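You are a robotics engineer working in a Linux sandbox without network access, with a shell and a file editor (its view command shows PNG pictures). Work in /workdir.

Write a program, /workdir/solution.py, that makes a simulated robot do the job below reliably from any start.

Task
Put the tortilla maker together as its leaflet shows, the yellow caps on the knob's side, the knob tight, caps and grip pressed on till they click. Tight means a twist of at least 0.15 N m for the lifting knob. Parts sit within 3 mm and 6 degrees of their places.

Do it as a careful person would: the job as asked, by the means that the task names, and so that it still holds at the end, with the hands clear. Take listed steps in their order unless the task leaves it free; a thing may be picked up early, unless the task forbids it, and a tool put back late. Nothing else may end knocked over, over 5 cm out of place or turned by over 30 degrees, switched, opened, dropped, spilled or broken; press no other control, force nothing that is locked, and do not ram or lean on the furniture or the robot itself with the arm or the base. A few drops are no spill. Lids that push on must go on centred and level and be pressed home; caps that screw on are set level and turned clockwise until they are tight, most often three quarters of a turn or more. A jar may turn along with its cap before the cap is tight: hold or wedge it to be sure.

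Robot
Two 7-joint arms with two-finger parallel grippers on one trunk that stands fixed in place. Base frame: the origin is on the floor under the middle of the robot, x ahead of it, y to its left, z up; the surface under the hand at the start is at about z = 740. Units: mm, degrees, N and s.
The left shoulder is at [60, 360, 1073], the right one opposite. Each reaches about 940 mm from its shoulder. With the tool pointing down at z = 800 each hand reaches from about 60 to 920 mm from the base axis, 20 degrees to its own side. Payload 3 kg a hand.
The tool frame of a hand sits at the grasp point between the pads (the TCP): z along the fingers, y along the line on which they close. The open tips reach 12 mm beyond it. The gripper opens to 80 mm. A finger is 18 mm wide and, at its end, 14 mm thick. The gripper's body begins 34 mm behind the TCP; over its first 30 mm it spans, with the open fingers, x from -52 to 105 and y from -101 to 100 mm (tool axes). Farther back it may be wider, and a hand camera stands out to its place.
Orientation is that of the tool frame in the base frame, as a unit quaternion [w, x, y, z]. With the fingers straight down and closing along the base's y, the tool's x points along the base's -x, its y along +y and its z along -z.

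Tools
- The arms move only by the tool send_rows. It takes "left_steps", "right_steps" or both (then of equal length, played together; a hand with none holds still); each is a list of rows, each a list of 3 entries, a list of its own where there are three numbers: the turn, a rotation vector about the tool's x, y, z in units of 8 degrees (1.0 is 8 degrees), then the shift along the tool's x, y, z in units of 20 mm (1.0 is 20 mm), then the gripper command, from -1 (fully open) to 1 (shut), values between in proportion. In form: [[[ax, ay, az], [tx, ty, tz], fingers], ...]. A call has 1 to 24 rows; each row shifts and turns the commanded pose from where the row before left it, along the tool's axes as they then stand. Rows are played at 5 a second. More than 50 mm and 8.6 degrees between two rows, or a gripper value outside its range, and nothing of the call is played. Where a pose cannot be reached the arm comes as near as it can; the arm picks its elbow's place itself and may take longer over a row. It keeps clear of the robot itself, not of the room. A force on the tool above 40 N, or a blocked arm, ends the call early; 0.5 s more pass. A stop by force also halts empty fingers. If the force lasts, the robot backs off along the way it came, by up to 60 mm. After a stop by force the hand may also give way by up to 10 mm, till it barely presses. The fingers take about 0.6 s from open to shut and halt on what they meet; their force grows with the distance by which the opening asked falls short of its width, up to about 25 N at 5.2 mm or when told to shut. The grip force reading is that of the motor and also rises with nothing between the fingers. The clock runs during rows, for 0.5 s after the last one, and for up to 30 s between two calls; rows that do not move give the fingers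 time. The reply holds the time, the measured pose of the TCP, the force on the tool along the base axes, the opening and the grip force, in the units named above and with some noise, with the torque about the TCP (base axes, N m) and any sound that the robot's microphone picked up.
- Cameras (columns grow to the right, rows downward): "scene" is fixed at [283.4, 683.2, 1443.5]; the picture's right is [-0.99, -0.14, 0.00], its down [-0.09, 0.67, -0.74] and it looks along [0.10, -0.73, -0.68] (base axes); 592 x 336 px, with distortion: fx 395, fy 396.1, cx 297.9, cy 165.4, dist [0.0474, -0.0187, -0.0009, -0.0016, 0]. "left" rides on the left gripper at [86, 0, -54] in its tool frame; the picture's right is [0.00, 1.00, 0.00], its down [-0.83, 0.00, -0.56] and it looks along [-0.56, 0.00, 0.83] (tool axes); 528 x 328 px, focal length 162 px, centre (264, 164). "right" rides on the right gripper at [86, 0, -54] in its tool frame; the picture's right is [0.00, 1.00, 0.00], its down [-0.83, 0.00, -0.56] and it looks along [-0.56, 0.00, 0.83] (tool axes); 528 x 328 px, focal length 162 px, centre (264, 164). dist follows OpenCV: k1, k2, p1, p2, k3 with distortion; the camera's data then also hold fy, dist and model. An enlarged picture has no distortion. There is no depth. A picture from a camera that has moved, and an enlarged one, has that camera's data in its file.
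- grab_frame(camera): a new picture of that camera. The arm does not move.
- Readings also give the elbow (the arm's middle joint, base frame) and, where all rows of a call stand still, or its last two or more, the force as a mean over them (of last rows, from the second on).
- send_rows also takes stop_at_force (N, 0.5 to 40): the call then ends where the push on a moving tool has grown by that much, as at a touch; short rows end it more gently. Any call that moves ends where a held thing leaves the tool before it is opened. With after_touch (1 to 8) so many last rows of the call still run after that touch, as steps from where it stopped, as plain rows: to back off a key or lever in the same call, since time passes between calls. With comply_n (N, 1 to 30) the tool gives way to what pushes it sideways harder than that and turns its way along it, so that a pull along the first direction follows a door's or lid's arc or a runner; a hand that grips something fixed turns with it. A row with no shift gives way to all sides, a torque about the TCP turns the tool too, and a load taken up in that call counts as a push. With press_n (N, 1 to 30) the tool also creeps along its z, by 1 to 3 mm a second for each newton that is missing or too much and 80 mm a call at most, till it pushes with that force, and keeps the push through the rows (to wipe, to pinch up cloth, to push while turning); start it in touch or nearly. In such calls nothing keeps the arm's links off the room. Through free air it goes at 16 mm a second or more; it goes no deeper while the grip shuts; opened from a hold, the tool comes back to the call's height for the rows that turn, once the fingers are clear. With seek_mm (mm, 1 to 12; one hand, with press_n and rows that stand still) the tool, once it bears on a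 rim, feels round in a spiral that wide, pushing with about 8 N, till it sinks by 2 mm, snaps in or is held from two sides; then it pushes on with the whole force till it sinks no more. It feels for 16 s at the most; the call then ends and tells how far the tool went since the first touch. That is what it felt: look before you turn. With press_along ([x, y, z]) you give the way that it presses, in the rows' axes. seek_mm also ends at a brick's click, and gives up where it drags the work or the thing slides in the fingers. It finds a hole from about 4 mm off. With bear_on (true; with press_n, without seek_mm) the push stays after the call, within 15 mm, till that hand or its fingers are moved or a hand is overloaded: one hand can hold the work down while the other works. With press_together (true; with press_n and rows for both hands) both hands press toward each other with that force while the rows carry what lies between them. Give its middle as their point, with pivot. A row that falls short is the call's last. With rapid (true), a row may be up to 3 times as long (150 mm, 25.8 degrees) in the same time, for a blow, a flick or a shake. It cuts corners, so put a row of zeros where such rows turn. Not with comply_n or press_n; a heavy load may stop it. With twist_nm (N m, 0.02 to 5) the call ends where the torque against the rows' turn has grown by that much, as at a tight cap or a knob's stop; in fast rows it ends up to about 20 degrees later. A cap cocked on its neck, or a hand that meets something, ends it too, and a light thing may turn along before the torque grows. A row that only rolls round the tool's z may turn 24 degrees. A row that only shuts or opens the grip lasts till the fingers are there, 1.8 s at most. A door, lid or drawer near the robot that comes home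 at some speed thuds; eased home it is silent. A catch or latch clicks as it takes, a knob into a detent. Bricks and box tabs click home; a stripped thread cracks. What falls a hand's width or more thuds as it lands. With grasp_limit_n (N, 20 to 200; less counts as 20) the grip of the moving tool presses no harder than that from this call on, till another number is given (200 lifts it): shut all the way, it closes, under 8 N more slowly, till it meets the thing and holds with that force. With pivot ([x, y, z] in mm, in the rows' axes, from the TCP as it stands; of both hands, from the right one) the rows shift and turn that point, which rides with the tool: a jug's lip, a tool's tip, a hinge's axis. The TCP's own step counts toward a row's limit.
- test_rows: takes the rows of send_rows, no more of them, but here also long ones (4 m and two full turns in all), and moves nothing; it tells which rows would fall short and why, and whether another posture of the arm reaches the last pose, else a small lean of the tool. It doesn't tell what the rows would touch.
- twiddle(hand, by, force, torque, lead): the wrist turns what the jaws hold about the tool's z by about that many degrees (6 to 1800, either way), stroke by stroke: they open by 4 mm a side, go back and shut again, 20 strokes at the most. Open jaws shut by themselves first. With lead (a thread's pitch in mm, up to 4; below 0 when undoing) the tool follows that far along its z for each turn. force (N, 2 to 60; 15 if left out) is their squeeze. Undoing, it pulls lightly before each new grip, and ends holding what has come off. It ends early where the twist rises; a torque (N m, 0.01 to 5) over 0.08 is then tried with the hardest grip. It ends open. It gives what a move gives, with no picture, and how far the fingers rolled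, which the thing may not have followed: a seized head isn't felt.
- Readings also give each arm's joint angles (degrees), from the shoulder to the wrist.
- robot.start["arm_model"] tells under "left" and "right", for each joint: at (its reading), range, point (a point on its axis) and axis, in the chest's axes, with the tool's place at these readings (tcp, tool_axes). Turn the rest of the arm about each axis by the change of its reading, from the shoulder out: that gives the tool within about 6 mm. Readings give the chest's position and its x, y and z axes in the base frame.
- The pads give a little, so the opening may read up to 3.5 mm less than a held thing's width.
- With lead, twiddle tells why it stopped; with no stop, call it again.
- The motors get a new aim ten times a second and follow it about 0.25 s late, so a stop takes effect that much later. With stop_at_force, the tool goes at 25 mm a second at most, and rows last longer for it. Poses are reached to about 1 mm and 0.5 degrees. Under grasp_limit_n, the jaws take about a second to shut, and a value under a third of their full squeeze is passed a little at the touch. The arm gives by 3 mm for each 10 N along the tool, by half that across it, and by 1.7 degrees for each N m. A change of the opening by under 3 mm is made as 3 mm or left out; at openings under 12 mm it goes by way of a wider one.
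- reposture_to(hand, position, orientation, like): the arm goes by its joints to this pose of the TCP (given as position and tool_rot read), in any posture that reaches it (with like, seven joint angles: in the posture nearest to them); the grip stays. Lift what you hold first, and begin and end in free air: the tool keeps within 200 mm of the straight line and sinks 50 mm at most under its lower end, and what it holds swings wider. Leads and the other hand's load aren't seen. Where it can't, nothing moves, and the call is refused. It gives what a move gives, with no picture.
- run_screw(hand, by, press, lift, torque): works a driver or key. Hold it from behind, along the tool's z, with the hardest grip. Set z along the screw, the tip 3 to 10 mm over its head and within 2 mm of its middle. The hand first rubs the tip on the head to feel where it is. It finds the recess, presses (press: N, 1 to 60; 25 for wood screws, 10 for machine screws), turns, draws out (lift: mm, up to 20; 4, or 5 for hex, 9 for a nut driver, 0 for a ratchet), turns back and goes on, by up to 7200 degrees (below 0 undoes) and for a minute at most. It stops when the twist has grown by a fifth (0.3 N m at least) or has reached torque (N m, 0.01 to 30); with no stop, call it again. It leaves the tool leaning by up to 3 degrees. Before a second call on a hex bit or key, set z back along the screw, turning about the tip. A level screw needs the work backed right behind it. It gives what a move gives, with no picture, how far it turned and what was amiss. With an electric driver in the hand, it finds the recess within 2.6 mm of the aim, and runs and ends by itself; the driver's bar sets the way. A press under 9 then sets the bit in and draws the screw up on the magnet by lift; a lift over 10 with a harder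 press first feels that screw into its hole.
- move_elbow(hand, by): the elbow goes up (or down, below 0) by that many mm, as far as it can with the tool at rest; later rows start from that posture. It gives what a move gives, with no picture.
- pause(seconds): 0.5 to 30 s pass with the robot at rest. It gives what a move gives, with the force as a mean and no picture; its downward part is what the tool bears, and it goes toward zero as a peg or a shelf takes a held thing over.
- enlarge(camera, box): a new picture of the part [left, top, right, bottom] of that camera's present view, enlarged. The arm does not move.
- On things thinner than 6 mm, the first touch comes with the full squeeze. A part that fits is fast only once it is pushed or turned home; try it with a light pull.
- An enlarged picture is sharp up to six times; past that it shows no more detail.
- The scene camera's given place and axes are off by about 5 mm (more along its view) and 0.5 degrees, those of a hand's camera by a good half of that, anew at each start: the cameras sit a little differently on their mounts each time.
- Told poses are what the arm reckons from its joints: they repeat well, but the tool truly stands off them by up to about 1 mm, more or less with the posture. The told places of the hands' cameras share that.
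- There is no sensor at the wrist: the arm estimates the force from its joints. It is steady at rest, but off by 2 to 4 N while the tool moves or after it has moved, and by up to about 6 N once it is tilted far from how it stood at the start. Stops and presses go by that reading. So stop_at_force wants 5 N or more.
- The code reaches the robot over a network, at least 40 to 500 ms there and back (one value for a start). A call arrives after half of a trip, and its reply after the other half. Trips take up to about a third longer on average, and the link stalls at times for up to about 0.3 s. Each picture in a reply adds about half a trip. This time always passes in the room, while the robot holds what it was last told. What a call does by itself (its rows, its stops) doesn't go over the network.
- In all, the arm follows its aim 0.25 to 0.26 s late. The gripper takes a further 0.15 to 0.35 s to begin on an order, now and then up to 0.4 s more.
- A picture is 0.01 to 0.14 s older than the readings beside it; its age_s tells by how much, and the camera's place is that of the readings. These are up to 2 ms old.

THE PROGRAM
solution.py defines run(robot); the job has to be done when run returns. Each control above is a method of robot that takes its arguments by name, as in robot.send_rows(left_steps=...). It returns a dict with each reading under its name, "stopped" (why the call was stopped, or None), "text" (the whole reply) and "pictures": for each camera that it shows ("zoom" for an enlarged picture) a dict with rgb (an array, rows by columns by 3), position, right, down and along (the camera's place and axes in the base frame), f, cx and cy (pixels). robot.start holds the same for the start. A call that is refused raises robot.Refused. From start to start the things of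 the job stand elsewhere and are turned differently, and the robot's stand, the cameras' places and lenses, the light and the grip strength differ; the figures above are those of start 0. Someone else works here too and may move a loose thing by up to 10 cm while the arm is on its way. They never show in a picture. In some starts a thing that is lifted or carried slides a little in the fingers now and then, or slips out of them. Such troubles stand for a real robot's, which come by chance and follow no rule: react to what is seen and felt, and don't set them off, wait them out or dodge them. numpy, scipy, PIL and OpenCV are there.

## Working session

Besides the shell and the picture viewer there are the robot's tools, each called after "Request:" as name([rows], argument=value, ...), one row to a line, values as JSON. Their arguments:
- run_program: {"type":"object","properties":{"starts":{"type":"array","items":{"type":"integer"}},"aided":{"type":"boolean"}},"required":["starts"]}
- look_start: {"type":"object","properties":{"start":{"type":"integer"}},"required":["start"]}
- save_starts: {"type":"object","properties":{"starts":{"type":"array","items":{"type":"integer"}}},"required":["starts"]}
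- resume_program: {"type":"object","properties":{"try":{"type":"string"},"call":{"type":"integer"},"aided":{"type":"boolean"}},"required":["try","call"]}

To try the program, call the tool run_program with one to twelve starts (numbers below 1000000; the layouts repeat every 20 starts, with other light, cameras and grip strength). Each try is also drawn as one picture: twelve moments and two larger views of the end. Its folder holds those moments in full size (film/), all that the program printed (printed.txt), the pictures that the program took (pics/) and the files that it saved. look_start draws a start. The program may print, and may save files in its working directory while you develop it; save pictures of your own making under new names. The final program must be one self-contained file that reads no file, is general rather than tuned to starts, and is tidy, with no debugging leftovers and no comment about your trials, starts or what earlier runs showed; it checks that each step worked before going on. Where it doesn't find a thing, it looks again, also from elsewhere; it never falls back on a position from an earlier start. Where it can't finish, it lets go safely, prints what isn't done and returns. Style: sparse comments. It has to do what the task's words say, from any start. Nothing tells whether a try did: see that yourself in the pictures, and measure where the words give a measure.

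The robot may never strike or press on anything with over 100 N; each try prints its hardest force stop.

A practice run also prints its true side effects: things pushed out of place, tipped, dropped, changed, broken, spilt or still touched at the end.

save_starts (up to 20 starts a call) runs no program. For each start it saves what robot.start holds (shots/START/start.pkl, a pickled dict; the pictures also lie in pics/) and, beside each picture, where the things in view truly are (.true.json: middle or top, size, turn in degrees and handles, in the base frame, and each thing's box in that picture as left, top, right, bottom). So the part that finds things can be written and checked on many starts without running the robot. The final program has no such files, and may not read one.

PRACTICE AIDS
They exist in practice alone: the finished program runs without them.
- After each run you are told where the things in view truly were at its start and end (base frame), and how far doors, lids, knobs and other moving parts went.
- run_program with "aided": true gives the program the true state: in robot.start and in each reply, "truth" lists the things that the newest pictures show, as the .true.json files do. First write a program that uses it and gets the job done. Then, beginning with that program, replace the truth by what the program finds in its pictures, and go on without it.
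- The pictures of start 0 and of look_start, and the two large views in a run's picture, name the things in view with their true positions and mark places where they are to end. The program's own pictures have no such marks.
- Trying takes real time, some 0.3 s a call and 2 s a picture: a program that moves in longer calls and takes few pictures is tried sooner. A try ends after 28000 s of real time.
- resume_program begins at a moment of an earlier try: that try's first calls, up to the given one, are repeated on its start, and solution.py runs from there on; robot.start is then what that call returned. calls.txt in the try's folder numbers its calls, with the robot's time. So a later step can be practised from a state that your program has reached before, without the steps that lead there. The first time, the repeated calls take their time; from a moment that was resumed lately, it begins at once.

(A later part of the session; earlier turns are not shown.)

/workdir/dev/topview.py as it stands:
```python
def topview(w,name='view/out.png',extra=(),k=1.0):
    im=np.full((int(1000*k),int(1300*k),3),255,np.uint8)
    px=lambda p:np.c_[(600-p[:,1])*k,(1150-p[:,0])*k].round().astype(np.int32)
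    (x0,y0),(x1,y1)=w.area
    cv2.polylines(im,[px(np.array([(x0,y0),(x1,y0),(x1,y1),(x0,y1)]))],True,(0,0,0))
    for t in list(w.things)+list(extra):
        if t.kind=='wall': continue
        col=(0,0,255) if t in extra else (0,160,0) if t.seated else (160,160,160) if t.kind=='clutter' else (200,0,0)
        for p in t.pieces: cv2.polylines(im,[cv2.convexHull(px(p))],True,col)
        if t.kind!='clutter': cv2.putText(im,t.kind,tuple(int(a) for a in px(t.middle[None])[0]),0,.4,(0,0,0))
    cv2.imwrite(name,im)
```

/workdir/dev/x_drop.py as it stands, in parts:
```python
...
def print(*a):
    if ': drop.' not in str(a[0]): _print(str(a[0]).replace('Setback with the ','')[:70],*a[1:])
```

View /workdir/runs/067_start286/film.png

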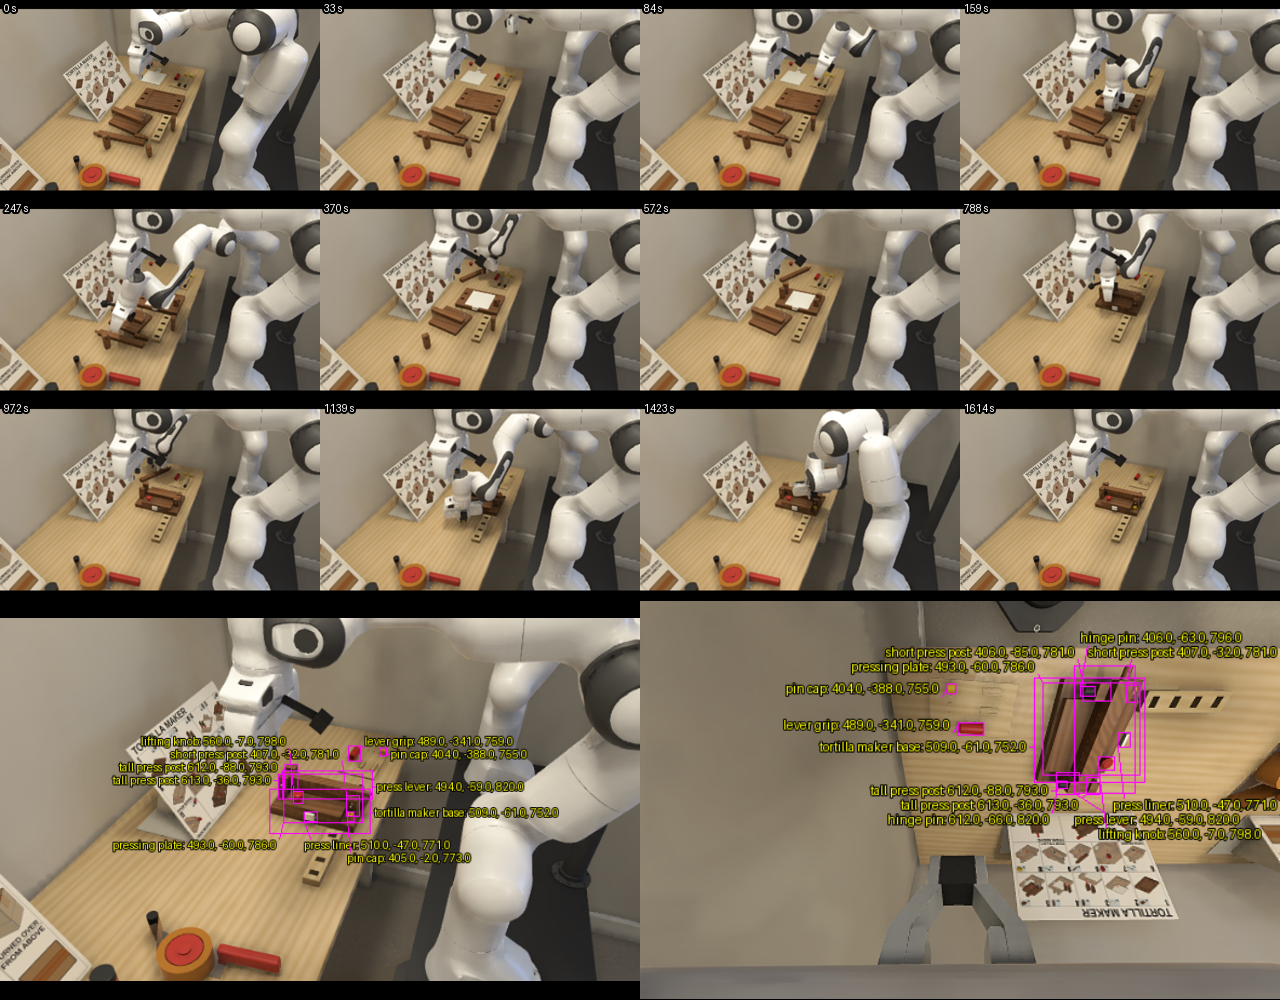

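```bash
cd /workdir && cat src/f_arm.py src/e_kin.py
```

```text
# ---------------------------------------------------------------- an arm

class World:
    """The link to the robot, its newest readings and the things that it knows of."""

    def __init__(self, robot):
        self.robot = robot
        self.state = dict(robot.start)
        self.things = []
        self.area = None
        self.heights = [TABLE]  # of the base's underside, as measured so far
        self.sways = itertools.cycle((0, 30, -25))  # each survey looks from other places
        self.heard = ""
        self.misses = []  # the arms and poses of grasps and pushes that came to nothing
        self.last_held = {}  # for each kind of part, where it was last in the fingers
        self.arms = {side: Arm(self, side) for side in HANDS}

    def call(self, control, **arguments):
        reply = getattr(self.robot, control)(**arguments)
        self.state.update(reply)
        self.heard += reply["text"]
        for arm in (arm for arm in self.arms.values() if arm.held):
            self.last_held[arm.held.kind] = arm.pose @ arm.hold
            if arm.gap < 2.5:
                thing, arm.held = arm.held, None
                thing.pose = self.last_held[thing.kind]
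                arm.aim = arm.pose
                if min(t.clearance(thing.points) for t in self.assembly) > 0:
                    self.forget(thing)
                raise Failed(f"the {thing.kind} slipped out of the fingers")
        return reply

    def play(self, paths, **options):
        """Sends each arm through its poses. Returns why it stopped early, if it did."""
        for first in range(0, max(map(len, paths.values())), 24):
            steps = {arm.side + "_steps": arm.rows(path[first:first + 24]) for arm, path in paths.items()}
            stopped = self.call("send_rows", **steps, **options)["stopped"]
            if stopped or "press_n" in options:
                for arm in paths:
                    arm.aim = arm.pose
                return stopped
        return None

    def forget(self, thing):
        """Leaves the thing as a mere obstacle, to be sought anew in the next survey."""
        self.things[self.things.index(thing)] = Thing("clutter", thing.pose, thing.shape)

    def repeats(self, arm, T):
        """How often this arm has been at about this pose in vain."""
        return sum(arm is other and distance(T, U) < 30 and angle(T, U) < 25 for other, U in self.misses)

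    def all(self, kind):
        return [t for t in self.things if t.kind == kind]

    def around(self, ignore=()):
        held = [arm.held for arm in self.arms.values()]
        return [t for t in self.things if t not in held and t not in ignore]

    def loose(self, kind):
        return [t for t in self.all(kind) if not t.seated]

    @property
    def base(self):
        return self.all("base")[0]

    @property
    def assembly(self):
        return [self.base] + [t for t in self.things if t.seated]

    def carry(self, move):
        for thing in self.assembly:
            thing.pose = move @ thing.pose

    def clearance(self, points, radii=0.0, ignore=()):
        centre = points.mean(0)
        reach = (np.linalg.norm(points - centre, axis=1) + radii).max() + 40
        close = [t for t in self.around(ignore) if t.is_within(reach, centre)]
        return min([40, float((points[:, 2] - radii).min()) - TABLE] + [t.clearance(points, radii) for t in close])


class Arm:
    def __init__(self, world, side):
        self.world, self.side = world, side
        start = world.state
        self.chain = Chain(start["arm_model"][side], frame(start["chest position"], start["chest axes"]))
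        self.aim = self.pose
        self.opening = 80.0
        self.held = self.hold = self.origin = self.entry = self.tint = None
        self.told_mount = self.mount = inv(self.pose) @ told_pose(start["pictures"][side])
        self.wide, self.pad_shots = start["pictures"][side], []
        self.home = pinch((450, 370 * SIDE[side], TABLE + 460))
        self.home_joints = self.chain.solve(self.home)[0]

    def read(self, name):
        return np.array(self.world.state[f"{self.side}_{name}"], float)

    @property
    def pose(self):
        T = shift(self.read("position"))
        T[:3, :3] = Rotation.from_quat(np.roll(self.read("tool_rot"), -1)).as_matrix()
        return T

    @property
    def gap(self):
        return float(self.read("finger_gap"))

    @property
    def other(self):
        return self.world.arms[OTHER[self.side]]

    @property
    def is_parked(self):
        return distance(self.aim, self.home) < 30

    def rows(self, path):
        rows = []
        for T in path:
            step, self.aim = inv(self.aim) @ T, T
            rows.append([(rotvec(step) / 8).tolist(), (step[:3, 3] / 20).tolist(), 1 - self.opening / 40])
        return rows

    def path(self, T, speed):
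        count = max(distance(self.aim, T) / (speed / 5), angle(self.aim, T) / 7, 1)
        return between(self.aim, T, int(np.ceil(count)))

    def line(self, T, speed=150, **options):
        return self.world.play({self: self.path(T, speed)}, **options)

    def go(self, T, speed=150, **options):
        """A straight move that must not meet anything."""
        stopped = self.line(T, speed, **options)
        if stopped or distance(self.pose, T) > 8 or angle(self.pose, T) > 4:
            self.aim = self.pose
            raise Failed(f"the {self.side} arm did not arrive ({stopped})")

    def rest(self):
        return self.world.play({self: [self.aim]})

    def fingers(self, opening):
        if opening != self.opening:
            self.opening = float(opening)
            if self.rest():  # a stop halts the fingers too
                self.rest()

    def bear(self, thing, entry=None):
        """Notes that the thing now moves with the hand. entry is the hand's pose at which it is clear of the work."""
        self.held, self.hold, self.entry, self.origin = thing, inv(self.aim) @ thing.pose, entry, thing.pose

    def links(self, q):
        """Balls that cover the wrist and the forearm."""
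        T, elbow, wrist = self.chain.forward(q)
        centres = np.vstack([apply(T, [(0, 0, -150), (0, 0, -200), (0, 0, -250)]), np.linspace(wrist, elbow, 7)])
        return centres, np.array([48] * 3 + [72] * 6 + [105])

    def room(self, T):
        """How far the hand at T stays from everything on the table."""
        return self.world.clearance(apply(T, hand_shape(round(self.gap)).skin))

    def link_room(self, q):
        """How far the arm stays from the things and from the other arm."""
        return np.array([self.world.clearance(*self.links(q)), self.apart(q, self.other.read("joint angles"))])

    def effort(self, T, opening, ignore=(), beside=None):
        """How awkward and how tight the pose is; infinite where it can't be taken."""
        def tightness(points, radii):
            room = self.world.clearance(points, radii, ignore)
            return 3 / room if room > 0.8 else np.inf

        pieces = hand_shape(round(opening)).pieces
        cost = tightness(apply(T, np.vstack(pieces[:6])), 0)
        q, awkward = self.chain.solve(T, passes=1) if np.isfinite(cost) else (None, 0)
        apart = 0 if q is None else self.apart(q, self.other.home_joints if beside is None else beside)
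        if apart < 15:
            return np.inf
        centres, sizes = self.links(q)
        cost += tightness(apply(T, np.vstack(pieces[6:])), 2) + tightness(centres, sizes + 10)
        return cost + awkward + max(0, -SIDE[self.side] * T[1, 3]) / 200 + 30 / (apart - 10) - 1

    def apart(self, q, other_q):
        """The room between the two arms."""
        tools, balls = [], []
        for arm, joints in ((self, q), (self.other, other_q)):
            tools.append(Thing("hand", arm.chain.forward(joints)[0], hand_shape(30)))
            balls.append(arm.links(joints))
        (a, ra), (b, rb) = balls
        return min((np.linalg.norm(a[:, None] - b, axis=2) - ra[:, None] - rb).min(), tools[0].clearance(b, rb),
                   tools[1].clearance(a, ra), tools[0].clearance(tools[1].points[::3]))

    def is_free(self, q0, q1, margin=14):
        """Whether the way between two postures, swung or straight, is clear. The links need no more room than they have now."""
        count = int(np.ceil(np.abs(q1 - q0).max() / 2.5)) + 1
        straight = np.linspace(*(self.chain.forward(q)[0][:3, 3] for q in (q0, q1)), count)
        needed = np.minimum(self.link_room(self.read("joint angles")) - 5, margin)
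        for q, point in zip(np.linspace(q0, q1, count), straight):
            swung = self.chain.forward(q)[0]
            for T in (swung, shift(point - swung[:3, 3]) @ swung):
                if self.room(T) < margin or self.held and self.world.clearance(apply(T @ self.hold, self.held.shape.skin)) < margin:
                    return False
            if (self.link_room(q) < needed).any():
                return False
        return True

    def lifted(self, T, height):
        """A pose above T, drawn away from the shoulder, the wall and the table's edge where they are close."""
        out = (T[:3, 3] - self.chain.shoulder) * (1, 1, 0)
        way = unit(out) * np.clip(370 - np.linalg.norm(out), 0, height) + height * Z
        if self.world.area is not None:
            inward = np.clip(self.world.area[0] + (90, 110) - T[:2, 3], 0, (2 * height, height / 2))
            way[:2] = max(way[0], inward[0]), way[1] + inward[1]
        return shift(way) @ T

    def perches(self, T, q):
        """The poses in free air that a straight move reaches from T, with their distances and postures."""
        def reached(pose, margin):
            there = self.chain.solve(pose, q)[0]
            free = there is not None and self.is_free(there, there) and self.is_free(q, there, margin)
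            return [(distance(pose, T), pose, there)] if free else []

        found = [(0, T, q)] if self.is_free(q, q) else []
        for height in (25, 50, 80, 120, 170, 230):
            found += reached(self.lifted(T, height), 3) or reached(raised(T, height), -np.inf)
        for x, size in itertools.product((-1, 1), (25, 50)) if not self.other.is_parked else ():
            found += reached(shift(x * size, SIDE[self.side] * size, size) @ T, 3)
        return found

    def route(self, T):
        """The pose to rise to, the postures to swing through, and the pose from which to come down to T."""
        goal = self.chain.solve(T)[0]
        if goal is None:
            raise Failed(f"a place is out of the {self.side} arm's reach")
        aside = lambda q, x, y: [self.chain.solve(shift(x, y * SIDE[self.side], 0) @ self.chain.forward(q)[0], q)[0]]
        detours = (lambda a, b: [], lambda a, b: aside((a + b) / 2, -80, 0), lambda a, b: aside(b, -30, 150),
                   lambda a, b: aside(a, -30, 150), lambda a, b: [np.r_[self.home_joints[:6], (a[6] + b[6]) / 2]])
        starts = self.perches(self.aim, self.read("joint angles"))
        if not starts:
            return self.lifted(self.aim, 40), None, None
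        options = itertools.product(range(len(detours)), starts, self.perches(T, goal))
        length = lambda k, start, end: 25 * k * (k + 2) + start[0] + end[0] + max(start[0], end[0])
        for k, (_, first, a), (_, last, b) in sorted(options, key=lambda option: length(*option)):
            stops = detours[k](a, b) + [b]
            if stops[0] is not None and all(self.is_free(*leg) for leg in zip([a] + stops, stops)):
                return first, stops, last
        raise Failed(f"no free way for the {self.side} arm")

    def travel(self, T):
        for _ in range(4):
            first, stops, last = self.route(T)
            if first is self.aim:
                break
            self.go(first)
        else:
            raise Failed(f"no free way for the {self.side} arm")
        for q in stops[:-1]:
            self.swing(self.chain.forward(q)[0], q)
        self.swing(last, stops[-1])
        if last is not T:
            self.go(T, 100)

    def swing(self, T, q):
        quaternion = np.roll(Rotation.from_matrix(T[:3, :3]).as_quat(), 1)
        try:
            stopped = self.world.call("reposture_to", hand=self.side, position=T[:3, 3].tolist(),
                                      orientation=quaternion.tolist(), like=q.tolist())["stopped"]
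        except self.world.robot.Refused:
            now, start, path = self.read("joint angles"), self.aim, []
            for pose in [self.chain.forward(p)[0] for p in np.linspace(now, q, 12)[1:-1]] + [T]:
                path += self.path(pose, 150)
                self.aim = pose
            self.aim = start
            stopped = self.world.play({self: path})
        self.aim = T
        if stopped or distance(self.pose, T) > 8 or angle(self.pose, T) > 4:
            self.aim = self.pose
            raise Failed(f"the {self.side} arm did not arrive ({stopped})")

    def park(self):
        if not self.is_parked:
            self.travel(self.home)

    def picture(self, points=None, box=None):
        """The camera's picture, enlarged to a box or to what holds the points (tool frame)."""
        size = np.array(self.wide["rgb"].shape[1::-1])
        if box is None:
            uv = np.clip(View(self.wide, self.mount).project(points), 0, size)
            half = size / 2 * np.clip(((np.ptp(uv, axis=0) + 12) / size).max(), 1 / 6, 1)
            middle = np.clip((uv.min(0) + uv.max(0)) / 2, half, size - half)
            box = np.r_[middle - half, middle + half] / np.tile(size, 2)
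        pixels = [int(round(v)) for v in np.tile(size, 2) * box]
        return self.world.robot.enlarge(camera=self.side, box=pixels)["pictures"]["zoom"]

    def look(self, points=None, box=None):
        """A view of the points (base frame), or of a share of the whole picture."""
        picture = self.picture(None if points is None else apply(inv(self.pose), points), box)
        tool = told_pose(picture) @ inv(self.told_mount)
        view = View(picture, tool @ self.mount, Thing("hand", tool, hand_shape(round(self.gap))))
        view.tint = self.tint
        return view

    def calibrate(self):
        """Finds where the camera truly sits on the hand, from the finger pads at two openings."""
        self.mount, self.pad_shots = self.told_mount, []
        for opening in (80, 26):
            self.fingers(opening)
            pads = pad_shape(self.gap)
            if not self.pad_shots:
                view = View(self.picture([(0, -70, -10), (0, 70, -10), (0, 0, 25)]), self.mount)
                moves = moves_about(self.mount, span(8, 1), span(8, 1), span(15, 1.5), 0, 0, 0)
                fits = [fit([view], pads, move, (3, 3, 3, 0, 0, 1), (1.5, 1, 0.5), axes=self.mount)
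                        for move in moves[np.argsort(-sweep([view], pads, np.eye(4), moves, 0.6))[:40]]]
                self.mount = inv(max(fits, key=lambda r: r[1])[0]) @ self.mount
            halves = np.array_split(pads.edges[:, :3], 2)
            self.pad_shots += [(View(self.picture(half), self.mount), pads) for half in halves]
        self.fit_mount()

    def fit_mount(self, views=(), thing=None):
        """Fits the camera's place to the pads, and its aim to views of one thing from several sides."""
        shots = self.pad_shots + [(view, thing.shape) for view in views]

        def placed(view, v):
            in_tool = inv(view.hand.pose) @ thing.pose @ motion(v[6:]) if view.hand else np.eye(4)
            return view.pose @ inv(self.mount @ motion(v)) @ in_tool

        x, sigma = np.zeros(12), np.array([3, 3, 3, 0.5, 0.5, 0.5, 9, 9, 9, 0.01, 0.01, 3])
        for reach in (1.2, 0.8, 0.5, 0.3, 0.25):
            traces = [{**t, "weight": t["weight"] * (0.1 if view.hand else 1)} for view, shape in shots
                      for t in trace_all([view], shape, placed(view, x), reach * (5 if view.hand else 1))]
            x = robust_step(lambda v: np.concatenate([misses([t], placed(t["view"], v)) for t in traces]), x, sigma, traces)
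        score = np.mean([support([view], pads, placed(view, x), tolerance=0.2) for view, pads in self.pad_shots])
        log("mount", self.side, x, score, thing and (thing.pose @ motion(x[6:]))[:3, 3], [round(support([v], thing.shape, placed(v, x)), 2) for v in views])  # DEV
        if score < 0.6:
            raise Failed(f"the {self.side} camera does not show its fingers")
        self.mount = self.mount @ motion(x)


# ---------------------------------------------------------------- kinematics

def spin(v, axis, a):
    c, s = np.cos(a)[..., None], np.sin(a)[..., None]
    return v * c + np.cross(axis, v) * s + axis * (v @ axis)[..., None] * (1 - c)


def spin_angle(axis, u, v):
    return np.arctan2(np.cross(u, v) @ axis, np.sum(u * v, -1) - (u @ axis) * (v @ axis))


def two_spins(first, second, u, v, branch):
    """Angles about two crossing axes, taken in this order, that bring u to v."""
    k = first @ second
    a, b = (u @ first - k * (v @ second)) / (1 - k * k), (v @ second - k * (u @ first)) / (1 - k * k)
    rest = (np.sum(u * u, -1) - a * a - b * b - 2 * a * b * k) / (1 - k * k)
    c = branch * np.sqrt(np.where(rest < 0, np.nan, rest))
    mid = a[..., None] * first + b[..., None] * second + c[..., None] * np.cross(first, second)
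    return spin_angle(first, u, mid), spin_angle(second, mid, v)


class Chain:
    """Forward and inverse kinematics of one arm."""

    def __init__(self, model, chest):
        self.zero = np.array(model["at"])
        self.low, self.high = np.array(model["range"]).T
        self.points = apply(chest, model["point"])
        self.axes = unit(np.array(model["axis"]) @ chest[:3, :3].T)
        self.tool = chest @ frame(model["tcp"], model["tool_axes"])
        self.shoulder = self.points[0]

    def forward(self, q):
        """The tool's pose, the elbow and the wrist."""
        T, joints = np.eye(4), []
        for point, axis, a in zip(self.points, self.axes, q - self.zero):
            joints.append(apply(T, point))
            step = turn(axis, a)
            step[:3, 3] = point - step[:3, :3] @ point
            T = T @ step
        return T @ self.tool, joints[3], joints[4]

    def postures(self, T, rolls):
        """Joint angles that reach T with the last joint at each of the rolls, and how awkward each is."""
        P, A = self.points, self.axes
        S, W = self.shoulder, P[4]
        if np.linalg.norm(T[:3, 3] - 207 * T[:3, 2] - S) > 810:
            return np.zeros((0, 7)), np.zeros(0)
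        G = T @ inv(self.tool)
        t7, b1, b2 = (g.ravel() for g in np.meshgrid(np.radians(rolls - self.zero[6]), (1, -1), (1, -1)))
        seen = spin(apply(inv(G), S) - P[6], A[6], t7) + P[6] - W
        u, v = W - P[3], S - P[3]
        cosine = (u @ u + v @ v - np.sum(seen ** 2, 1)) / (2 * np.linalg.norm(u) * np.linalg.norm(v))
        folded = spin_angle(A[3], u, v)
        t4 = folded - np.sign(folded) * np.arccos(np.where(np.abs(cosine) > 1, np.nan, cosine))
        t6, t5 = two_spins(A[5], A[4], seen, spin(v, A[3], -t4) - u, b1)
        keep = np.isfinite(t5)
        t4, t5, t6, t7, b2 = (a[keep] for a in (t4, t5, t6, t7, b2))
        upper = np.array([A[2], A[3], -v])[:, None]
        for axis, t in zip(A[3:], (t4, t5, t6, t7)):
            upper = spin(upper, axis, -t)
        upper = upper @ G[:3, :3].T
        t2, t1 = two_spins(A[1], A[0], A[2], upper[0], b2)
        t3 = spin_angle(A[2], A[3], spin(spin(upper[1], A[0], -t1), A[1], -t2))
        q = np.degrees(np.stack([t1, t2, t3, t4, t5, t6, t7], 1)) + self.zero
        q[:, :6] = (q[:, :6] + 180) % 360 - 180
        spare = np.minimum(q - self.low, self.high - q) * (1, 1, 1, 2, 1, 1, 0.7)
        spare[:, 3] = np.minimum(spare[:, 3], q[:, 3] - 28)
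        swivel, rise = upper[1:, :, 2]
        cost = np.sum(np.clip(1 - spare / 25, 0, None) ** 2, 1) * 4 + (q[:, 2] / 40) ** 2 + (q[:, 4] / 70) ** 4 + 8 * swivel ** 2
        good = (spare.min(1) > 6) & (rise > -50) & (np.abs(q[:, 2]) < 105) & (np.abs(swivel) < 0.75)
        return q[good], cost[good]

    def solve(self, T, near=None, passes=2):
        """The easiest posture for T, or the one closest to near, and how awkward it is."""
        rolls, best = np.arange(self.low[6], self.high[6], 2.0), (None, np.inf)
        for _ in range(passes):
            q, cost = self.postures(T, rolls)
            if not len(q):
                break
            k = np.argmin(cost if near is None else cost + np.sum(((q - near) / 30) ** 2, 1))
            best, rolls = (q[k], cost[k]), q[k, 6] + np.linspace(-2, 2, 81)
        return best
```

```bash
cd /workdir && awk '$2>1280 && $2<1480' runs/067_start286/calls.txt | awk '{printf "%s:%s:%s  ", $1,$2,substr($4,1,4)} END{print ""}'; ls runs/067_start286 runs/067_start286/film; ls runs/067_start286/pics | wc -l; cat dev/callpics.py; cat dev/devtools.py
```

```text
971:1280.3:repo  972:1292.1:repo  973:1293.4:send  974:1295.2:send  975:1296.5:send  976:1300.7:repo  977:1302.8:send  978:1304.9:send  979:1306.0:send  980:1307.1:send  981:1308.2:send  982:1309.3:send  983:1310.4:send  984:1311.5:send  985:1312.6:send  986:1314.2:send  987:1315.5:send  988:1316.8:send  989:1317.9:send  990:1319.3:send  991:1321.1:repo  992:1322.4:send  993:1324.5:send  994:1325.6:send  995:1326.7:send  996:1327.7:send  997:1328.8:send  998:1329.9:send  999:1331.0:send  1000:1332.2:send  1001:1333.2:send  1002:1334.9:send  1003:1336.0:send  1004:1337.3:send  1005:1338.4:send  1006:1339.7:send  1007:1343.2:repo  1008:1344.1:send  1009:1345.0:send  1010:1347.5:repo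  1011:1349.1:repo  1012:1350.0:send  1013:1350.2:enla  1014:1350.4:enla  1015:1350.7:enla  1016:1350.9:enla  1017:1353.1:repo  1018:1354.0:send  1019:1354.2:enla  1020:1354.5:enla  1021:1354.8:enla  1022:1355.0:enla  1023:1357.8:repo  1024:1358.6:send  1025:1358.8:enla  1026:1359.0:enla  1027:1359.3:enla  1028:1359.6:enla  1029:1362.2:repo  1030:1363.8:send  1031:1364.0:enla  1032:1364.3:enla  1033:1364.5:enla  1034:1364.8:enla  1035:1367.3:repo  1036:1369.0:repo  1037:1369.9:send  1038:1370.1:enla  1039:1370.3:enla  1040:1370.6:enla  1041:1370.9:enla  1042:1373.2:repo  1043:1374.2:send  1044:1374.3:enla  1045:1374.6:enla  1046:1375.1:enla  1047:1375.5:enla  1048:1378.3:repo  1049:1379.2:send  1050:1379.4:enla  1051:1379.7:enla  1052:1379.9:enla  1053:1380.2:enla  1054:1382.8:repo  1055:1384.4:send  1056:1384.6:enla  1057:1384.9:enla  1058:1385.1:enla  1059:1385.4:enla  1060:1388.0:repo  1061:1423.0:repo  1062:1424.2:send  1063:1426.6:send  1064:1427.5:send  1065:1431.7:send  1066:1433.2:send  1067:1434.1:send  1068:1435.0:send  1069:1440.7:repo  1070:1442.5:repo  1071:1443.3:send  1072:1443.5:enla  1073:1443.8:enla  1074:1444.1:enla  1075:1444.5:enla  1076:1446.7:repo  1077:1447.6:send  1078:1447.8:enla  1079:1448.0:enla  1080:1448.3:enla  1081:1448.6:enla  1082:1451.2:repo  1083:1452.1:send  1084:1452.2:enla  1085:1452.5:enla  1086:1452.8:enla  1087:1453.1:enla  1088:1455.7:repo  1089:1457.3:send  1090:1457.5:enla  1091:1457.8:enla  1092:1458.0:enla  1093:1458.3:enla  1094:1460.7:repo  1095:1462.5:repo  1096:1463.3:send  1097:1463.5:enla  1098:1463.8:enla  1099:1464.0:enla  1100:1464.3:enla  1101:1466.6:repo  1102:1467.5:send  1103:1467.7:enla  1104:1468.0:enla  1105:1468.2:enla  1106:1468.5:enla  1107:1471.1:repo  1108:1472.0:send  1109:1472.1:enla  1110:1472.4:enla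  1111:1472.7:enla  1112:1473.0:enla  1113:1475.0:repo  1114:1475.8:send  1115:1476.0:enla  1116:1476.3:enla  1117:1476.5:enla  1118:1476.8:enla  1119:1479.2:repo  
runs/067_start286:
calls.txt
film
film.png
pics
printed.txt
solution.py

runs/067_start286/film:
00_0s.png
01_33s.png
02_84s.png
03_159s.png
04_247s.png
05_370s.png
06_572s.png
07_788s.png
08_972s.png
09_1139s.png
10_1423s.png
11_1614s.png
806
import sys,cv2,numpy as np,glob
run=sys.argv[1]; ims=[]
L=[l.split() for l in open(f'/workdir/runs/{run}/calls.txt')]
calls=[int(l[0]) for l in L if len(l)>3 and l[3]=='enlarge']
fs=sorted(glob.glob(f'/workdir/runs/{run}/pics/*_zoom.png'),key=lambda f:int(f.split('/')[-1].split('_')[0]))
for n in sys.argv[2:]:
    k=int(np.argmin(np.abs(np.array(calls)-int(n))))
    im=cv2.resize(cv2.imread(fs[k]),(396,246)); cv2.putText(im,f'{calls[k]}/'+fs[k].split('/')[-1][:-9],(5,20),0,.6,(0,0,255),2); ims.append(im)
while len(ims)%4: ims.append(np.zeros_like(ims[0]))
cv2.imwrite('/workdir/view/out.png',np.vstack([np.hstack(ims[i:i+4]) for i in range(0,len(ims),4)]))
import pickle, os, time, traceback, re
np.set_printoptions(precision=2,suppress=True,linewidth=250)
class Spy:
    def __init__(self, robot):
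        global SPY; SPY=self
        self._r=robot; self.start=robot.start; self.Refused=robot.Refused; self.truths=[robot.start.get('truth')]; self.n=0; self.last=robot.start; self.t0=time.time(); self.clock=0
    def __getattr__(self,name):
        f=getattr(self._r,name)
        def g(**k):
            self.n+=1
            try: r=f(**k)
            except self.Refused as e:
                log('REFUSED',name,str(e)[:200]); raise
            self.last=r; self.clock=r.get('clock',self.clock)
            if r.get('pictures'): self.truths.append(r.get('truth'))
            elif brief(r): log('  >',name,brief(r))
            with open('raw.txt','a') as o: o.write(f"#{self.n} {name} { {a:b for a,b in k.items() if 'steps' not in a} }\n{r['text']}\n")
            return r
        return g
def brief(r):
    return ' | '.join(l for l in r['text'].split('\n') if l and not re.match(r'(left_|right_|chest|clock|.* joints allow|stops so far)',l))[:300].replace('the commanded pose','')[:130]
def log(*a):
    with open('log.txt','a') as o: o.write(f'[{SPY.n} {SPY.clock:.0f}s r{time.time()-SPY.t0:.0f}] '+' '.join(f'{x:.2f}' if isinstance(x,float) else str(x) for x in a)+'\n')
def draw(v,items,screens=(),k=1):
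    im=cv2.resize(v.rgb[:,:,::-1],None,fx=k,fy=k).copy()
    for shape,T in items:
        t=v.trace(shape,T,0.9,screens)
        if not t: continue
        uv=(v.project(apply(T,t['points']))+0.5)*k-0.5
        ok=(np.abs(t['offset'])<np.maximum(0.6/t['size'],1))&(t['sure']>0.3)
        for p,o in zip(uv,ok): cv2.circle(im,tuple(int(round(a*16)) for a in p),16,(0,255,0) if o else (255,0,255),-1,cv2.LINE_AA,4)
    return im[::-1,::-1].copy()
def pack(views):
    return [dict(png=cv2.imencode('.png',v.rgb)[1],f=v.f,c=v.centre+.5,pose=v.pose,tool=v.hand.pose,gap=round(2*abs(v.hand.shape.pieces[0][:,1]).min()),tint=v.tint) for v in views]
def pack_things(things):
    return [(t.kind,t.pose,t.seated,None if t.shape is SHAPES.get(t.kind) else t.shape.__dict__) for t in things]
def unpack_things(items):
    out=[]
    for k,p,s,d in items:
        sh=None
        if d: sh=Shape(); sh.__dict__.update(d); sh.size=np.linalg.norm(sh.hi-sh.lo); sh.is_large=True
        t=Thing(k,frame(p[:3,3],p[:3,:3].T),sh); t.seated=s; out.append(t)
    return out
def dump_views(world,views):
    pickle.dump(dict(views=pack(views),things=pack_things(world.things),area=world.area),open(f'views_{SPY.n}.pkl','wb'))
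NSHOW=[0]
def show(world,views,thing,T,score,screens):
    NSHOW[0]+=1
    ims=[draw(v,[(thing.shape,T)],screens) for v in views[-3:]]
    im=np.hstack(ims); cv2.putText(im,f'{SPY.n} {thing.kind} {score:.2f}',(3,320),0,.5,(255,255,0),1)
    name=f'fit_{SPY.n:04d}_{NSHOW[0]:03d}_{thing.kind[:5]}'
    cv2.imwrite(name+'.jpg',im)
    if score<0.65: log('   weak fit',name,score)
def checkpoint(world,name):
    log('CHECKPOINT',name)
    pickle.dump(dict(things=pack_things(world.things),area=world.area,n=SPY.n,heights=world.heights,arms={h:dict(mount=a.mount,told_mount=a.told_mount,tint=a.tint,opening=a.opening,aim=a.aim) for h,a in world.arms.items()},
        state={k:v for k,v in world.state.items() if k not in ('pictures','truth')},held={h:(world.things.index(a.held),a.hold,a.entry) for h,a in world.arms.items() if a.held in world.things},
        start={k:v for k,v in SPY.start.items()}),open(f'cp_{name}.pkl','wb'))
def find_cp(robot):
    """the newest checkpoint whose stored readings match this start"""
    import glob
    if robot.start.get('clock',0)<1: return None
    key=np.r_[robot.start['left_position'],robot.start['right_position']]
    best=None
    for run,k,*step in WANT:
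        f=f'/workdir/runs/{run}/cp_{k}.pkl'
        d=pickle.load(open(f,'rb'))
        e=np.abs(np.r_[d['arms']['left']['aim'][:3,3],d['arms']['right']['aim'][:3,3]]-key).max()
        if best is None or e<best[0]: best=(e,run,k,*step)
    return best[1:]
class Halt(Exception): pass
SKIP=False
def failed(world,e,attempt):
    log('FAILED',repr(e)[:150],'\n  '+traceback.format_exc().replace('\n','\n  ')); print(SPY.n,str(e)[:60])
    checkpoint(world,f'f{SPY.n}')
    if STOP and not any(k in str(e) for k in ('moved','slipped','differently')): raise Halt()
def dev_robot(robot):
    global CP
    robot=Spy(robot); r=find_cp(robot); CP=None
    if r:
        d=pickle.load(open(f'/workdir/runs/{r[0]}/cp_{r[1]}.pkl','rb')); CP=(r,d)
        robot.start={**d['start'],**{k:v for k,v in robot.start.items() if k not in ('pictures','arm_model')}}; robot.n=d['n']
    return robot
def dev_restore(w):
    if not CP: return list(STEPS)
    r,d=CP; w.things=unpack_things(d['things']); w.area=d['area']; w.heights=d.get('heights',[739.2]); w.last_held={k:t.pose for t in w.things for k in ('lever','plate','liner') if t.kind=='clutter' and abs(t.shape.size-SHAPES[k].size)<.5}
    for h,a in w.arms.items(): a.__dict__.update(d['arms'][h]); a.aim=frame(a.aim[:3,3],a.aim[:3,:3].T) if distance(a.aim,a.pose)<12 else a.pose
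    return list(STEPS[r[1]:]) if len(r)==2 else [('resume',lambda w:(clear_hands(w),survey(w)))]+list(STEPS[r[2]:])
```

View /workdir/runs/067_start286/film/10_1423s.png

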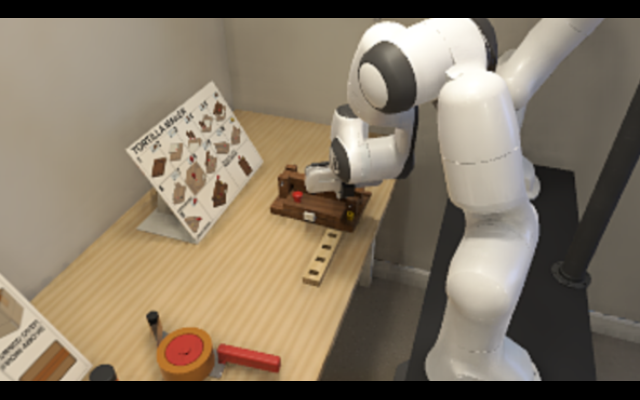

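```bash
cd /workdir && awk '$2>1150 && $2<1282' runs/067_start286/calls.txt | awk '{printf "%s:%s:%s  ", $1,$2,substr($4,1,4)} END{print ""}'; cat dev/x_a.py dev/x_b.py; cat dev/off.py
```

```text
849:1153.6:repo  850:1154.9:send  851:1159.1:repo  852:1160.0:send  853:1160.1:enla  854:1160.4:enla  855:1161.8:send  856:1163.6:send  857:1164.9:send  858:1166.2:send  859:1167.1:send  860:1167.3:enla  861:1170.6:repo  862:1171.7:send  863:1173.1:send  864:1177.0:repo  865:1178.0:send  866:1180.1:send  867:1181.0:send  868:1181.2:enla  869:1181.4:enla  870:1181.7:enla  871:1183.1:send  872:1183.9:send  873:1184.1:enla  874:1184.4:enla  875:1184.7:enla  876:1185.8:send  877:1187.1:send  878:1189.4:send  879:1191.1:send  880:1193.4:send  881:1194.4:send  882:1195.4:send  883:1196.5:send  884:1197.6:send  885:1198.7:send  886:1199.8:send  887:1200.7:send  888:1201.8:send  889:1202.7:send  890:1203.8:send  891:1204.9:send  892:1206.2:send  893:1207.3:send  894:1208.4:send  895:1209.5:send  896:1210.5:send  897:1212.2:send  898:1213.5:send  899:1214.3:send  900:1215.2:send  901:1216.0:send  902:1216.9:send  903:1217.8:send  904:1218.7:send  905:1219.5:send  906:1220.4:send  907:1221.2:send  908:1222.1:send  909:1223.0:send  910:1223.9:send  911:1224.7:send  912:1225.6:send  913:1227.2:send  914:1228.1:send  915:1229.7:send  916:1230.9:send  917:1231.7:send  918:1233.0:send  919:1234.1:send  920:1236.7:repo  921:1240.2:repo  922:1241.8:repo  923:1242.7:send  924:1242.8:enla  925:1243.1:enla  926:1243.3:enla  927:1243.6:enla  928:1245.9:repo  929:1246.8:send  930:1247.0:enla  931:1247.2:enla  932:1247.5:enla  933:1247.7:enla  934:1250.5:repo  935:1251.4:send  936:1251.6:enla  937:1251.8:enla  938:1252.1:enla  939:1252.3:enla  940:1254.9:repo  941:1256.5:send  942:1256.7:enla  943:1257.0:enla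  944:1257.2:enla  945:1257.5:enla  946:1260.2:repo  947:1261.7:repo  948:1262.5:send  949:1262.7:enla  950:1263.0:enla  951:1263.3:enla  952:1263.5:enla  953:1265.8:repo  954:1266.7:send  955:1266.9:enla  956:1267.1:enla  957:1267.4:enla  958:1267.6:enla  959:1270.5:repo  960:1271.4:send  961:1271.6:enla  962:1271.8:enla  963:1272.1:enla  964:1272.3:enla  965:1274.9:repo  966:1276.5:send  967:1276.7:enla  968:1277.0:enla  969:1277.2:enla  970:1277.5:enla  971:1280.3:repo  
STOP=False
WANT=[]
_run=run
def run(robot):
    try: _run(robot)
    except Halt: pass
    except Exception as e:
        log(traceback.format_exc()); print('CRASH',repr(e)[:100])
TRIES=8

_cp=checkpoint
def checkpoint(world,name):
    _cp(world,name)
    if name==END: raise Halt()
WANT=eval(open('/workdir/dev/want.txt').read())
import glob
for f in sorted(glob.glob('/workdir/src/*.py'))+['/workdir/dev/devtools.py']: exec(compile(open(f).read(),f,'exec'))
class Fake:
    start={}; Refused=Exception; n=0; clock=0; t0=time.time()
SPY=Fake()
def log(*a): print(*a)
def show(*a): pass
def load(run,k): return restore(Fake(),f'/workdir/runs/{run}/cp_{k}.pkl')
def load(run,k):
    global CP
    d=pickle.load(open(f'/workdir/runs/{run}/cp_{k}.pkl','rb')); CP=((run,k),d); r=Fake(); r.start=d['start']
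    w=World(r); dev_restore(w); return w
_load=load
def load(run,k):
    w=_load(run,k) if not isinstance(k,str) else None
    if w is None:
        global CP
        d=pickle.load(open(f'/workdir/runs/{run}/cp_{k}.pkl','rb')); CP=((run,0),d); r=Fake(); r.start=d['start']; w=World(r); dev_restore(w)
    d=CP[1]; w.state.update(d.get('state',{}))
    for h,(i,hold,e) in d.get('held',{}).items(): a=w.arms[h]; a.held,a.hold,a.entry=w.things[i],hold,e
    return w
def why(arm,q0,q1):
    w=arm.world; worst={}
    for q in np.linspace(q0,q1,30):
        T=arm.chain.forward(q)[0]
        for t in w.around():
            for n,c in (('hand',t.clearance(apply(T,hand_shape(round(arm.gap)).skin))),('links',t.clearance(*arm.links(q))),('held',t.clearance(apply(T@arm.hold,arm.held.shape.skin)) if arm.held else 99)):
                if c<14: worst[n,t.kind]=round(min(c,worst.get((n,t.kind),99)))
        c=arm.apart(q,arm.other.read('joint angles'))
        if c<14: worst['arm']=round(min(c,worst.get('arm',99)))
    return worst
exec(open('/workdir/dev/topview.py').read())
def load_views(path):
    d=pickle.load(open(path,'rb')); out=[]
    for p in d['views']:
        v=View(dict(rgb=cv2.imdecode(p['png'],1),f=p['f'],cx=p['c'][0],cy=p['c'][1]),p['pose'],Thing('hand',p['tool'],hand_shape(p['gap']))); v.tint=p['tint']; out.append(v)
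    return out,unpack_things(d['things']),d['area']
def sheet(ims,cols=3,name='out'):
    ims=list(ims)
    while len(ims)%cols: ims.append(np.zeros_like(ims[0]))
    cv2.imwrite(f'/workdir/view/{name}.png',np.vstack([np.hstack(ims[i:i+cols]) for i in range(0,len(ims),cols)]))
def reason(arm,T,opening,ignore=()):
    w=arm.world; q,cost=arm.chain.solve(T,passes=1)
    if q is None: return 'ik'
    if arm.apart(q,arm.other.home_joints)<15: return 'apart'
    pieces=hand_shape(round(opening)).pieces; c,s=arm.links(q)
    for n,p,r in (('fing',apply(T,np.vstack(pieces[:6])),0),('body',apply(T,np.vstack(pieces[6:])),2),('wrist',c[:3],s[:3]+10),('fore',c[3:-1],s[3:-1]+10),('elbow',c[-1:],s[-1:]+10)):
        if (p[:,2]-r).min()-TABLE<.8: return n+'-table'
        for t in w.around(ignore):
            if (d:=t.clearance(p,r))<.8: return f'{n}-{t.kind[:5]}{d:.0f}'
    return f'{arm.effort(T,opening,ignore):.0f}'
def table(w,thing,pose=None,way=3,ignore=(),k=0):
    pose=max(same_poses(thing),key=lambda T:T[2,2]) if pose is None else pose
    point,widths,pitches=GRASPS[thing.kind]; point=point[k]
    for arm in w.arms.values():
        for yaw,width in widths.items():
            o=[]
            for p in pitches:
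                T=pose@backed(pinch(point,yaw,p),way)
                if T[2,2]<=-.45 and abs(T[2,1])<=.55: o.append(f'{p:.0f}:'+reason(arm,T,width+8,ignore))
            if o: print(' ',arm.side[0],yaw,' '.join(o))
def shot(run,n,w=None):
    """View of call n of a run (uses the calibrated mounts of w)"""
    import json
    w=w or load(run,1); raw=open(f'/workdir/runs/{run}/raw.txt').read(); i=raw.index(f'#{n} enlarge'); side='left' if "'left'" in raw[i:i+45] else 'right'
    first=int(re.match(r'#(\d+)',raw).group(1)); off=0
    gap=float(re.findall(side+r'_finger_gap: ([\d.]+)',raw[:i])[-1]); a=w.arms[side]
    f=sorted(glob.glob(f'/workdir/runs/{run}/pics/*_zoom.png'),key=lambda f:int(f.split('/')[-1].split('_')[0]))[len(re.findall(r'^#\d+ enlarge',raw[:i],re.M))][:-4]; p=json.load(open(f+'.json')); p['rgb']=cv2.imread(f+'.png')[:,:,::-1].copy()
    tool=told_pose(p)@inv(a.told_mount); v=View(p,tool@a.mount,Thing('hand',tool,hand_shape(round(gap)))); v.tint=a.tint; return v
def raw_view(run,n,w,side,gap=26):
    import json
    a=w.arms[side]; f=f'/workdir/runs/{run}/pics/{n:03d}_zoom'; p=json.load(open(f+'.json')); p['rgb']=cv2.imread(f+'.png')[:,:,::-1].copy()
    tool=told_pose(p)@inv(a.told_mount); v=View(p,tool@a.mount,Thing('hand',tool,hand_shape(round(gap)))); v.tint=a.tint; return v
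def raw_scan(run,first,w):
    ns=sorted(int(f.split('/')[-1].split('_')[0]) for f in glob.glob(f'/workdir/runs/{run}/pics/*_zoom.png')); ns=[n for n in ns if n>=first][:32]
    return [raw_view(run,n,w,'left' if k<16 else 'right') for k,n in enumerate(ns)]
```

```bash
cd /workdir && python3 dev/callpics.py 067_start286 860 868 869 870 873 874 875 && cat > solution.py <<'E'
import pickle, numpy as np
from scipy.spatial.transform import Rotation as R
def run(robot):
    s=robot.start
    pickle.dump(s,open('state.pkl','wb'))
    print(s['text'])
    r=robot.grab_frame(camera='scene'); robot.grab_frame(camera='left'); robot.grab_frame(camera='right')
    r=robot.pause(seconds=0.5); print(r['text'])
    pickle.dump(r,open('state2.pkl','wb'))
E
```

```text
(no output)
```

View /workdir/view/out.png

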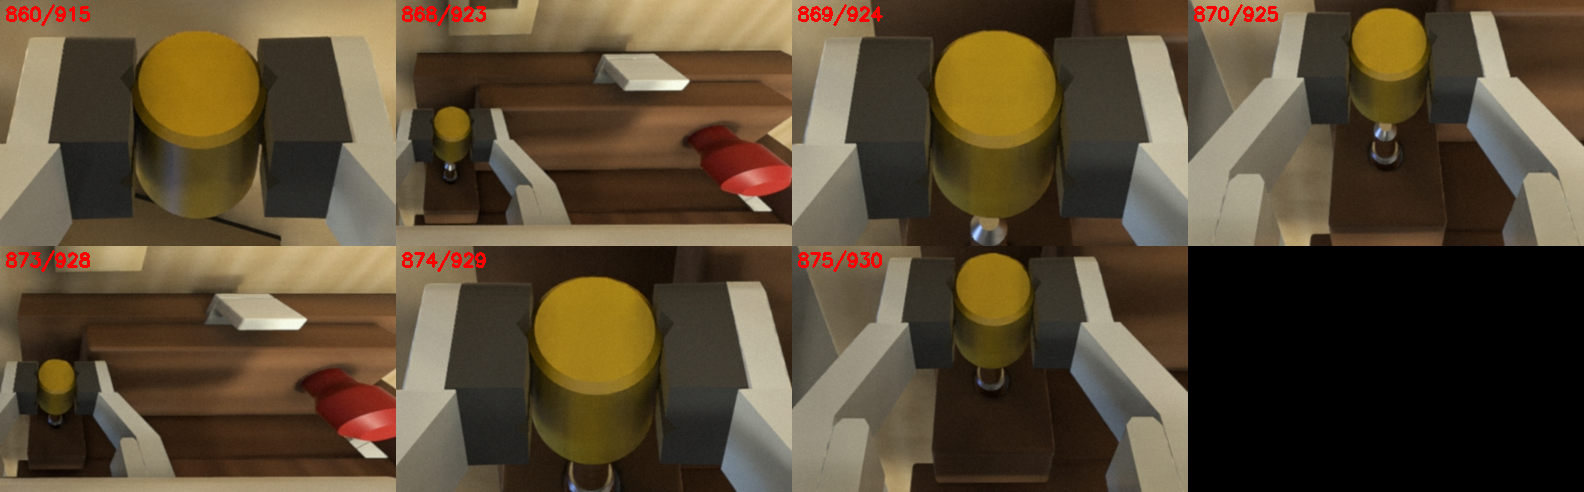

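Request:
resume_program(try="067_start286", call=887)

```text
start 286: the program ran to its end; ended at 1203 s after 4 calls; force stops 0; side effects: tortilla pin1 is still touched; tortilla cap1 is still touched; picture: runs/068_start286/film.png
truly, at the start (base frame, mm): tortilla maker base middle [509.0, -61.0, 752.0], turned 89.0 degrees; press liner middle [643.0, -316.0, 751.0], turned -93.0 degrees; short press post middle [429.0, 328.0, 773.0], turned -139.0 degrees; short press post middle [500.0, 248.0, 755.0], turned 94.0 degrees; tall press post middle [374.0, 133.0, 785.0], turned -174.0 degrees; tall press post middle [630.0, 349.0, 785.0], turned -38.0 degrees; pressing plate middle [621.0, 139.0, 762.0], turned -101.0 degrees; press lever middle [608.0, 281.0, 751.0], turned -86.0 degrees; hinge pin middle [410.0, -298.0, 755.0], turned -3.0 degrees; hinge pin middle [450.0, -300.0, 755.0], turned -3.0 degrees; lifting knob middle [721.0, -453.0, 754.0], turned 81.0 degrees; pin cap middle [404.0, -388.0, 755.0], turned -3.0 degrees; pin cap middle [444.0, -390.0, 755.0], turned -3.0 degrees; lever grip middle [489.0, -341.0, 759.0], turned -3.0 degrees; post holder middle [430.0, 147.0, 750.0], turned -90.0 degrees; pin rest middle [450.0, -339.0, 747.0], turned -93.0 degrees
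truly, at the end (base frame, mm): tortilla maker base middle [509.0, -61.0, 752.0], turned 89.0 degrees; press liner middle [510.0, -47.0, 771.0], turned 89.0 degrees; short press post middle [407.0, -33.0, 781.0], turned -91.0 degrees; short press post middle [406.0, -84.0, 781.0], turned -91.0 degrees; tall press post middle [612.0, -88.0, 793.0], turned 89.0 degrees; tall press post middle [613.0, -36.0, 793.0], turned 89.0 degrees; pressing plate middle [493.0, -60.0, 786.0], turned 89.0 degrees; press lever middle [494.0, -59.0, 820.0], turned 89.0 degrees; lifting knob middle [560.0, -7.0, 798.0], turned -1.0 degrees; pin cap middle [407.0, -8.0, 796.0], turned 177.0 degrees; post holder middle [430.0, 147.0, 750.0], turned -90.0 degrees; tortilla maker leaflet middle [859.0, -3.0, 873.0], turned -90.0 degrees
clock: 1200.7
left_position: [407.2, -3.9, 801.9]
left_tool_rot: [0.001, 0.712, 0.702, 0.0]
left_force: [0.3, 0.3, 0.4]
left_wrist_torque: [-0.18, 0.25, -0.07]
left_finger_gap: 17.4
left_grasp_force: 33.0
left_joint angles: [43.0, 22.2, 2.9, 136.0, -2.9, 21.7, -42.4]
left_elbow: [199.9, 223.8, 1335.1]
right_position: [405.7, -123.7, 803.0]
right_tool_rot: [0.094, -0.694, 0.709, 0.089]
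right_force: [0.4, -1.9, 0.1]
right_wrist_torque: [0.26, 0.1, -0.18]
right_finger_gap: 0.0
right_grasp_force: 25.8
right_joint angles: [26.2, 14.4, 12.6, 151.1, 57.9, 9.7, -107.5]
right_elbow: [192.7, -275.0, 1359.1]
left joints allow a turn about the tool's z of: [210.0, 0.0]
right joints allow a turn about the tool's z of: [20.0, -20.0]
the left forearm leant on something, up to 13 N
chest position: [0.1, -0.0, 1073.0]
chest axes: [[1.0, 0.0, 0.0], [0.0, 1.0, 0.0], [0.0, 0.0, 1.0]]
stops so far: 4
stopped in row 2 (left hand): the arm was blocked (forearm on the other arm); the commanded pose is now the measured one
clock: 1202.7
left_position: [407.1, -3.7, 801.8]
left_tool_rot: [0.001, 0.712, 0.702, 0.0]
left_force: [0.3, 0.3, 0.5]
left_mean force: [0.27, 0.3, 0.54]
left_wrist_torque: [-0.18, 0.24, -0.08]
left_finger_gap: 17.4
left_grasp_force: 33.3
left_joint angles: [43.0, 22.2, 2.9, 136.1, -2.9, 21.7, -42.4]
left_elbow: [199.9, 223.8, 1335.1]
right_position: [405.8, -123.7, 803.0]
right_tool_rot: [0.094, -0.694, 0.709, 0.089]
right_force: [0.3, -1.7, 0.2]
right_mean force: [0.18, -1.68, 0.14]
right_wrist_torque: [0.26, 0.09, -0.18]
right_finger_gap: 0.0
right_grasp_force: 25.8
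right_joint angles: [26.1, 14.4, 12.6, 151.0, 57.9, 9.7, -107.6]
right_elbow: [192.7, -275.0, 1359.1]
chest position: [0.1, -0.0, 1073.0]
chest axes: [[1.0, 0.0, 0.0], [0.0, 1.0, 0.0], [0.0, 0.0, 1.0]]
stops so far: 4
```

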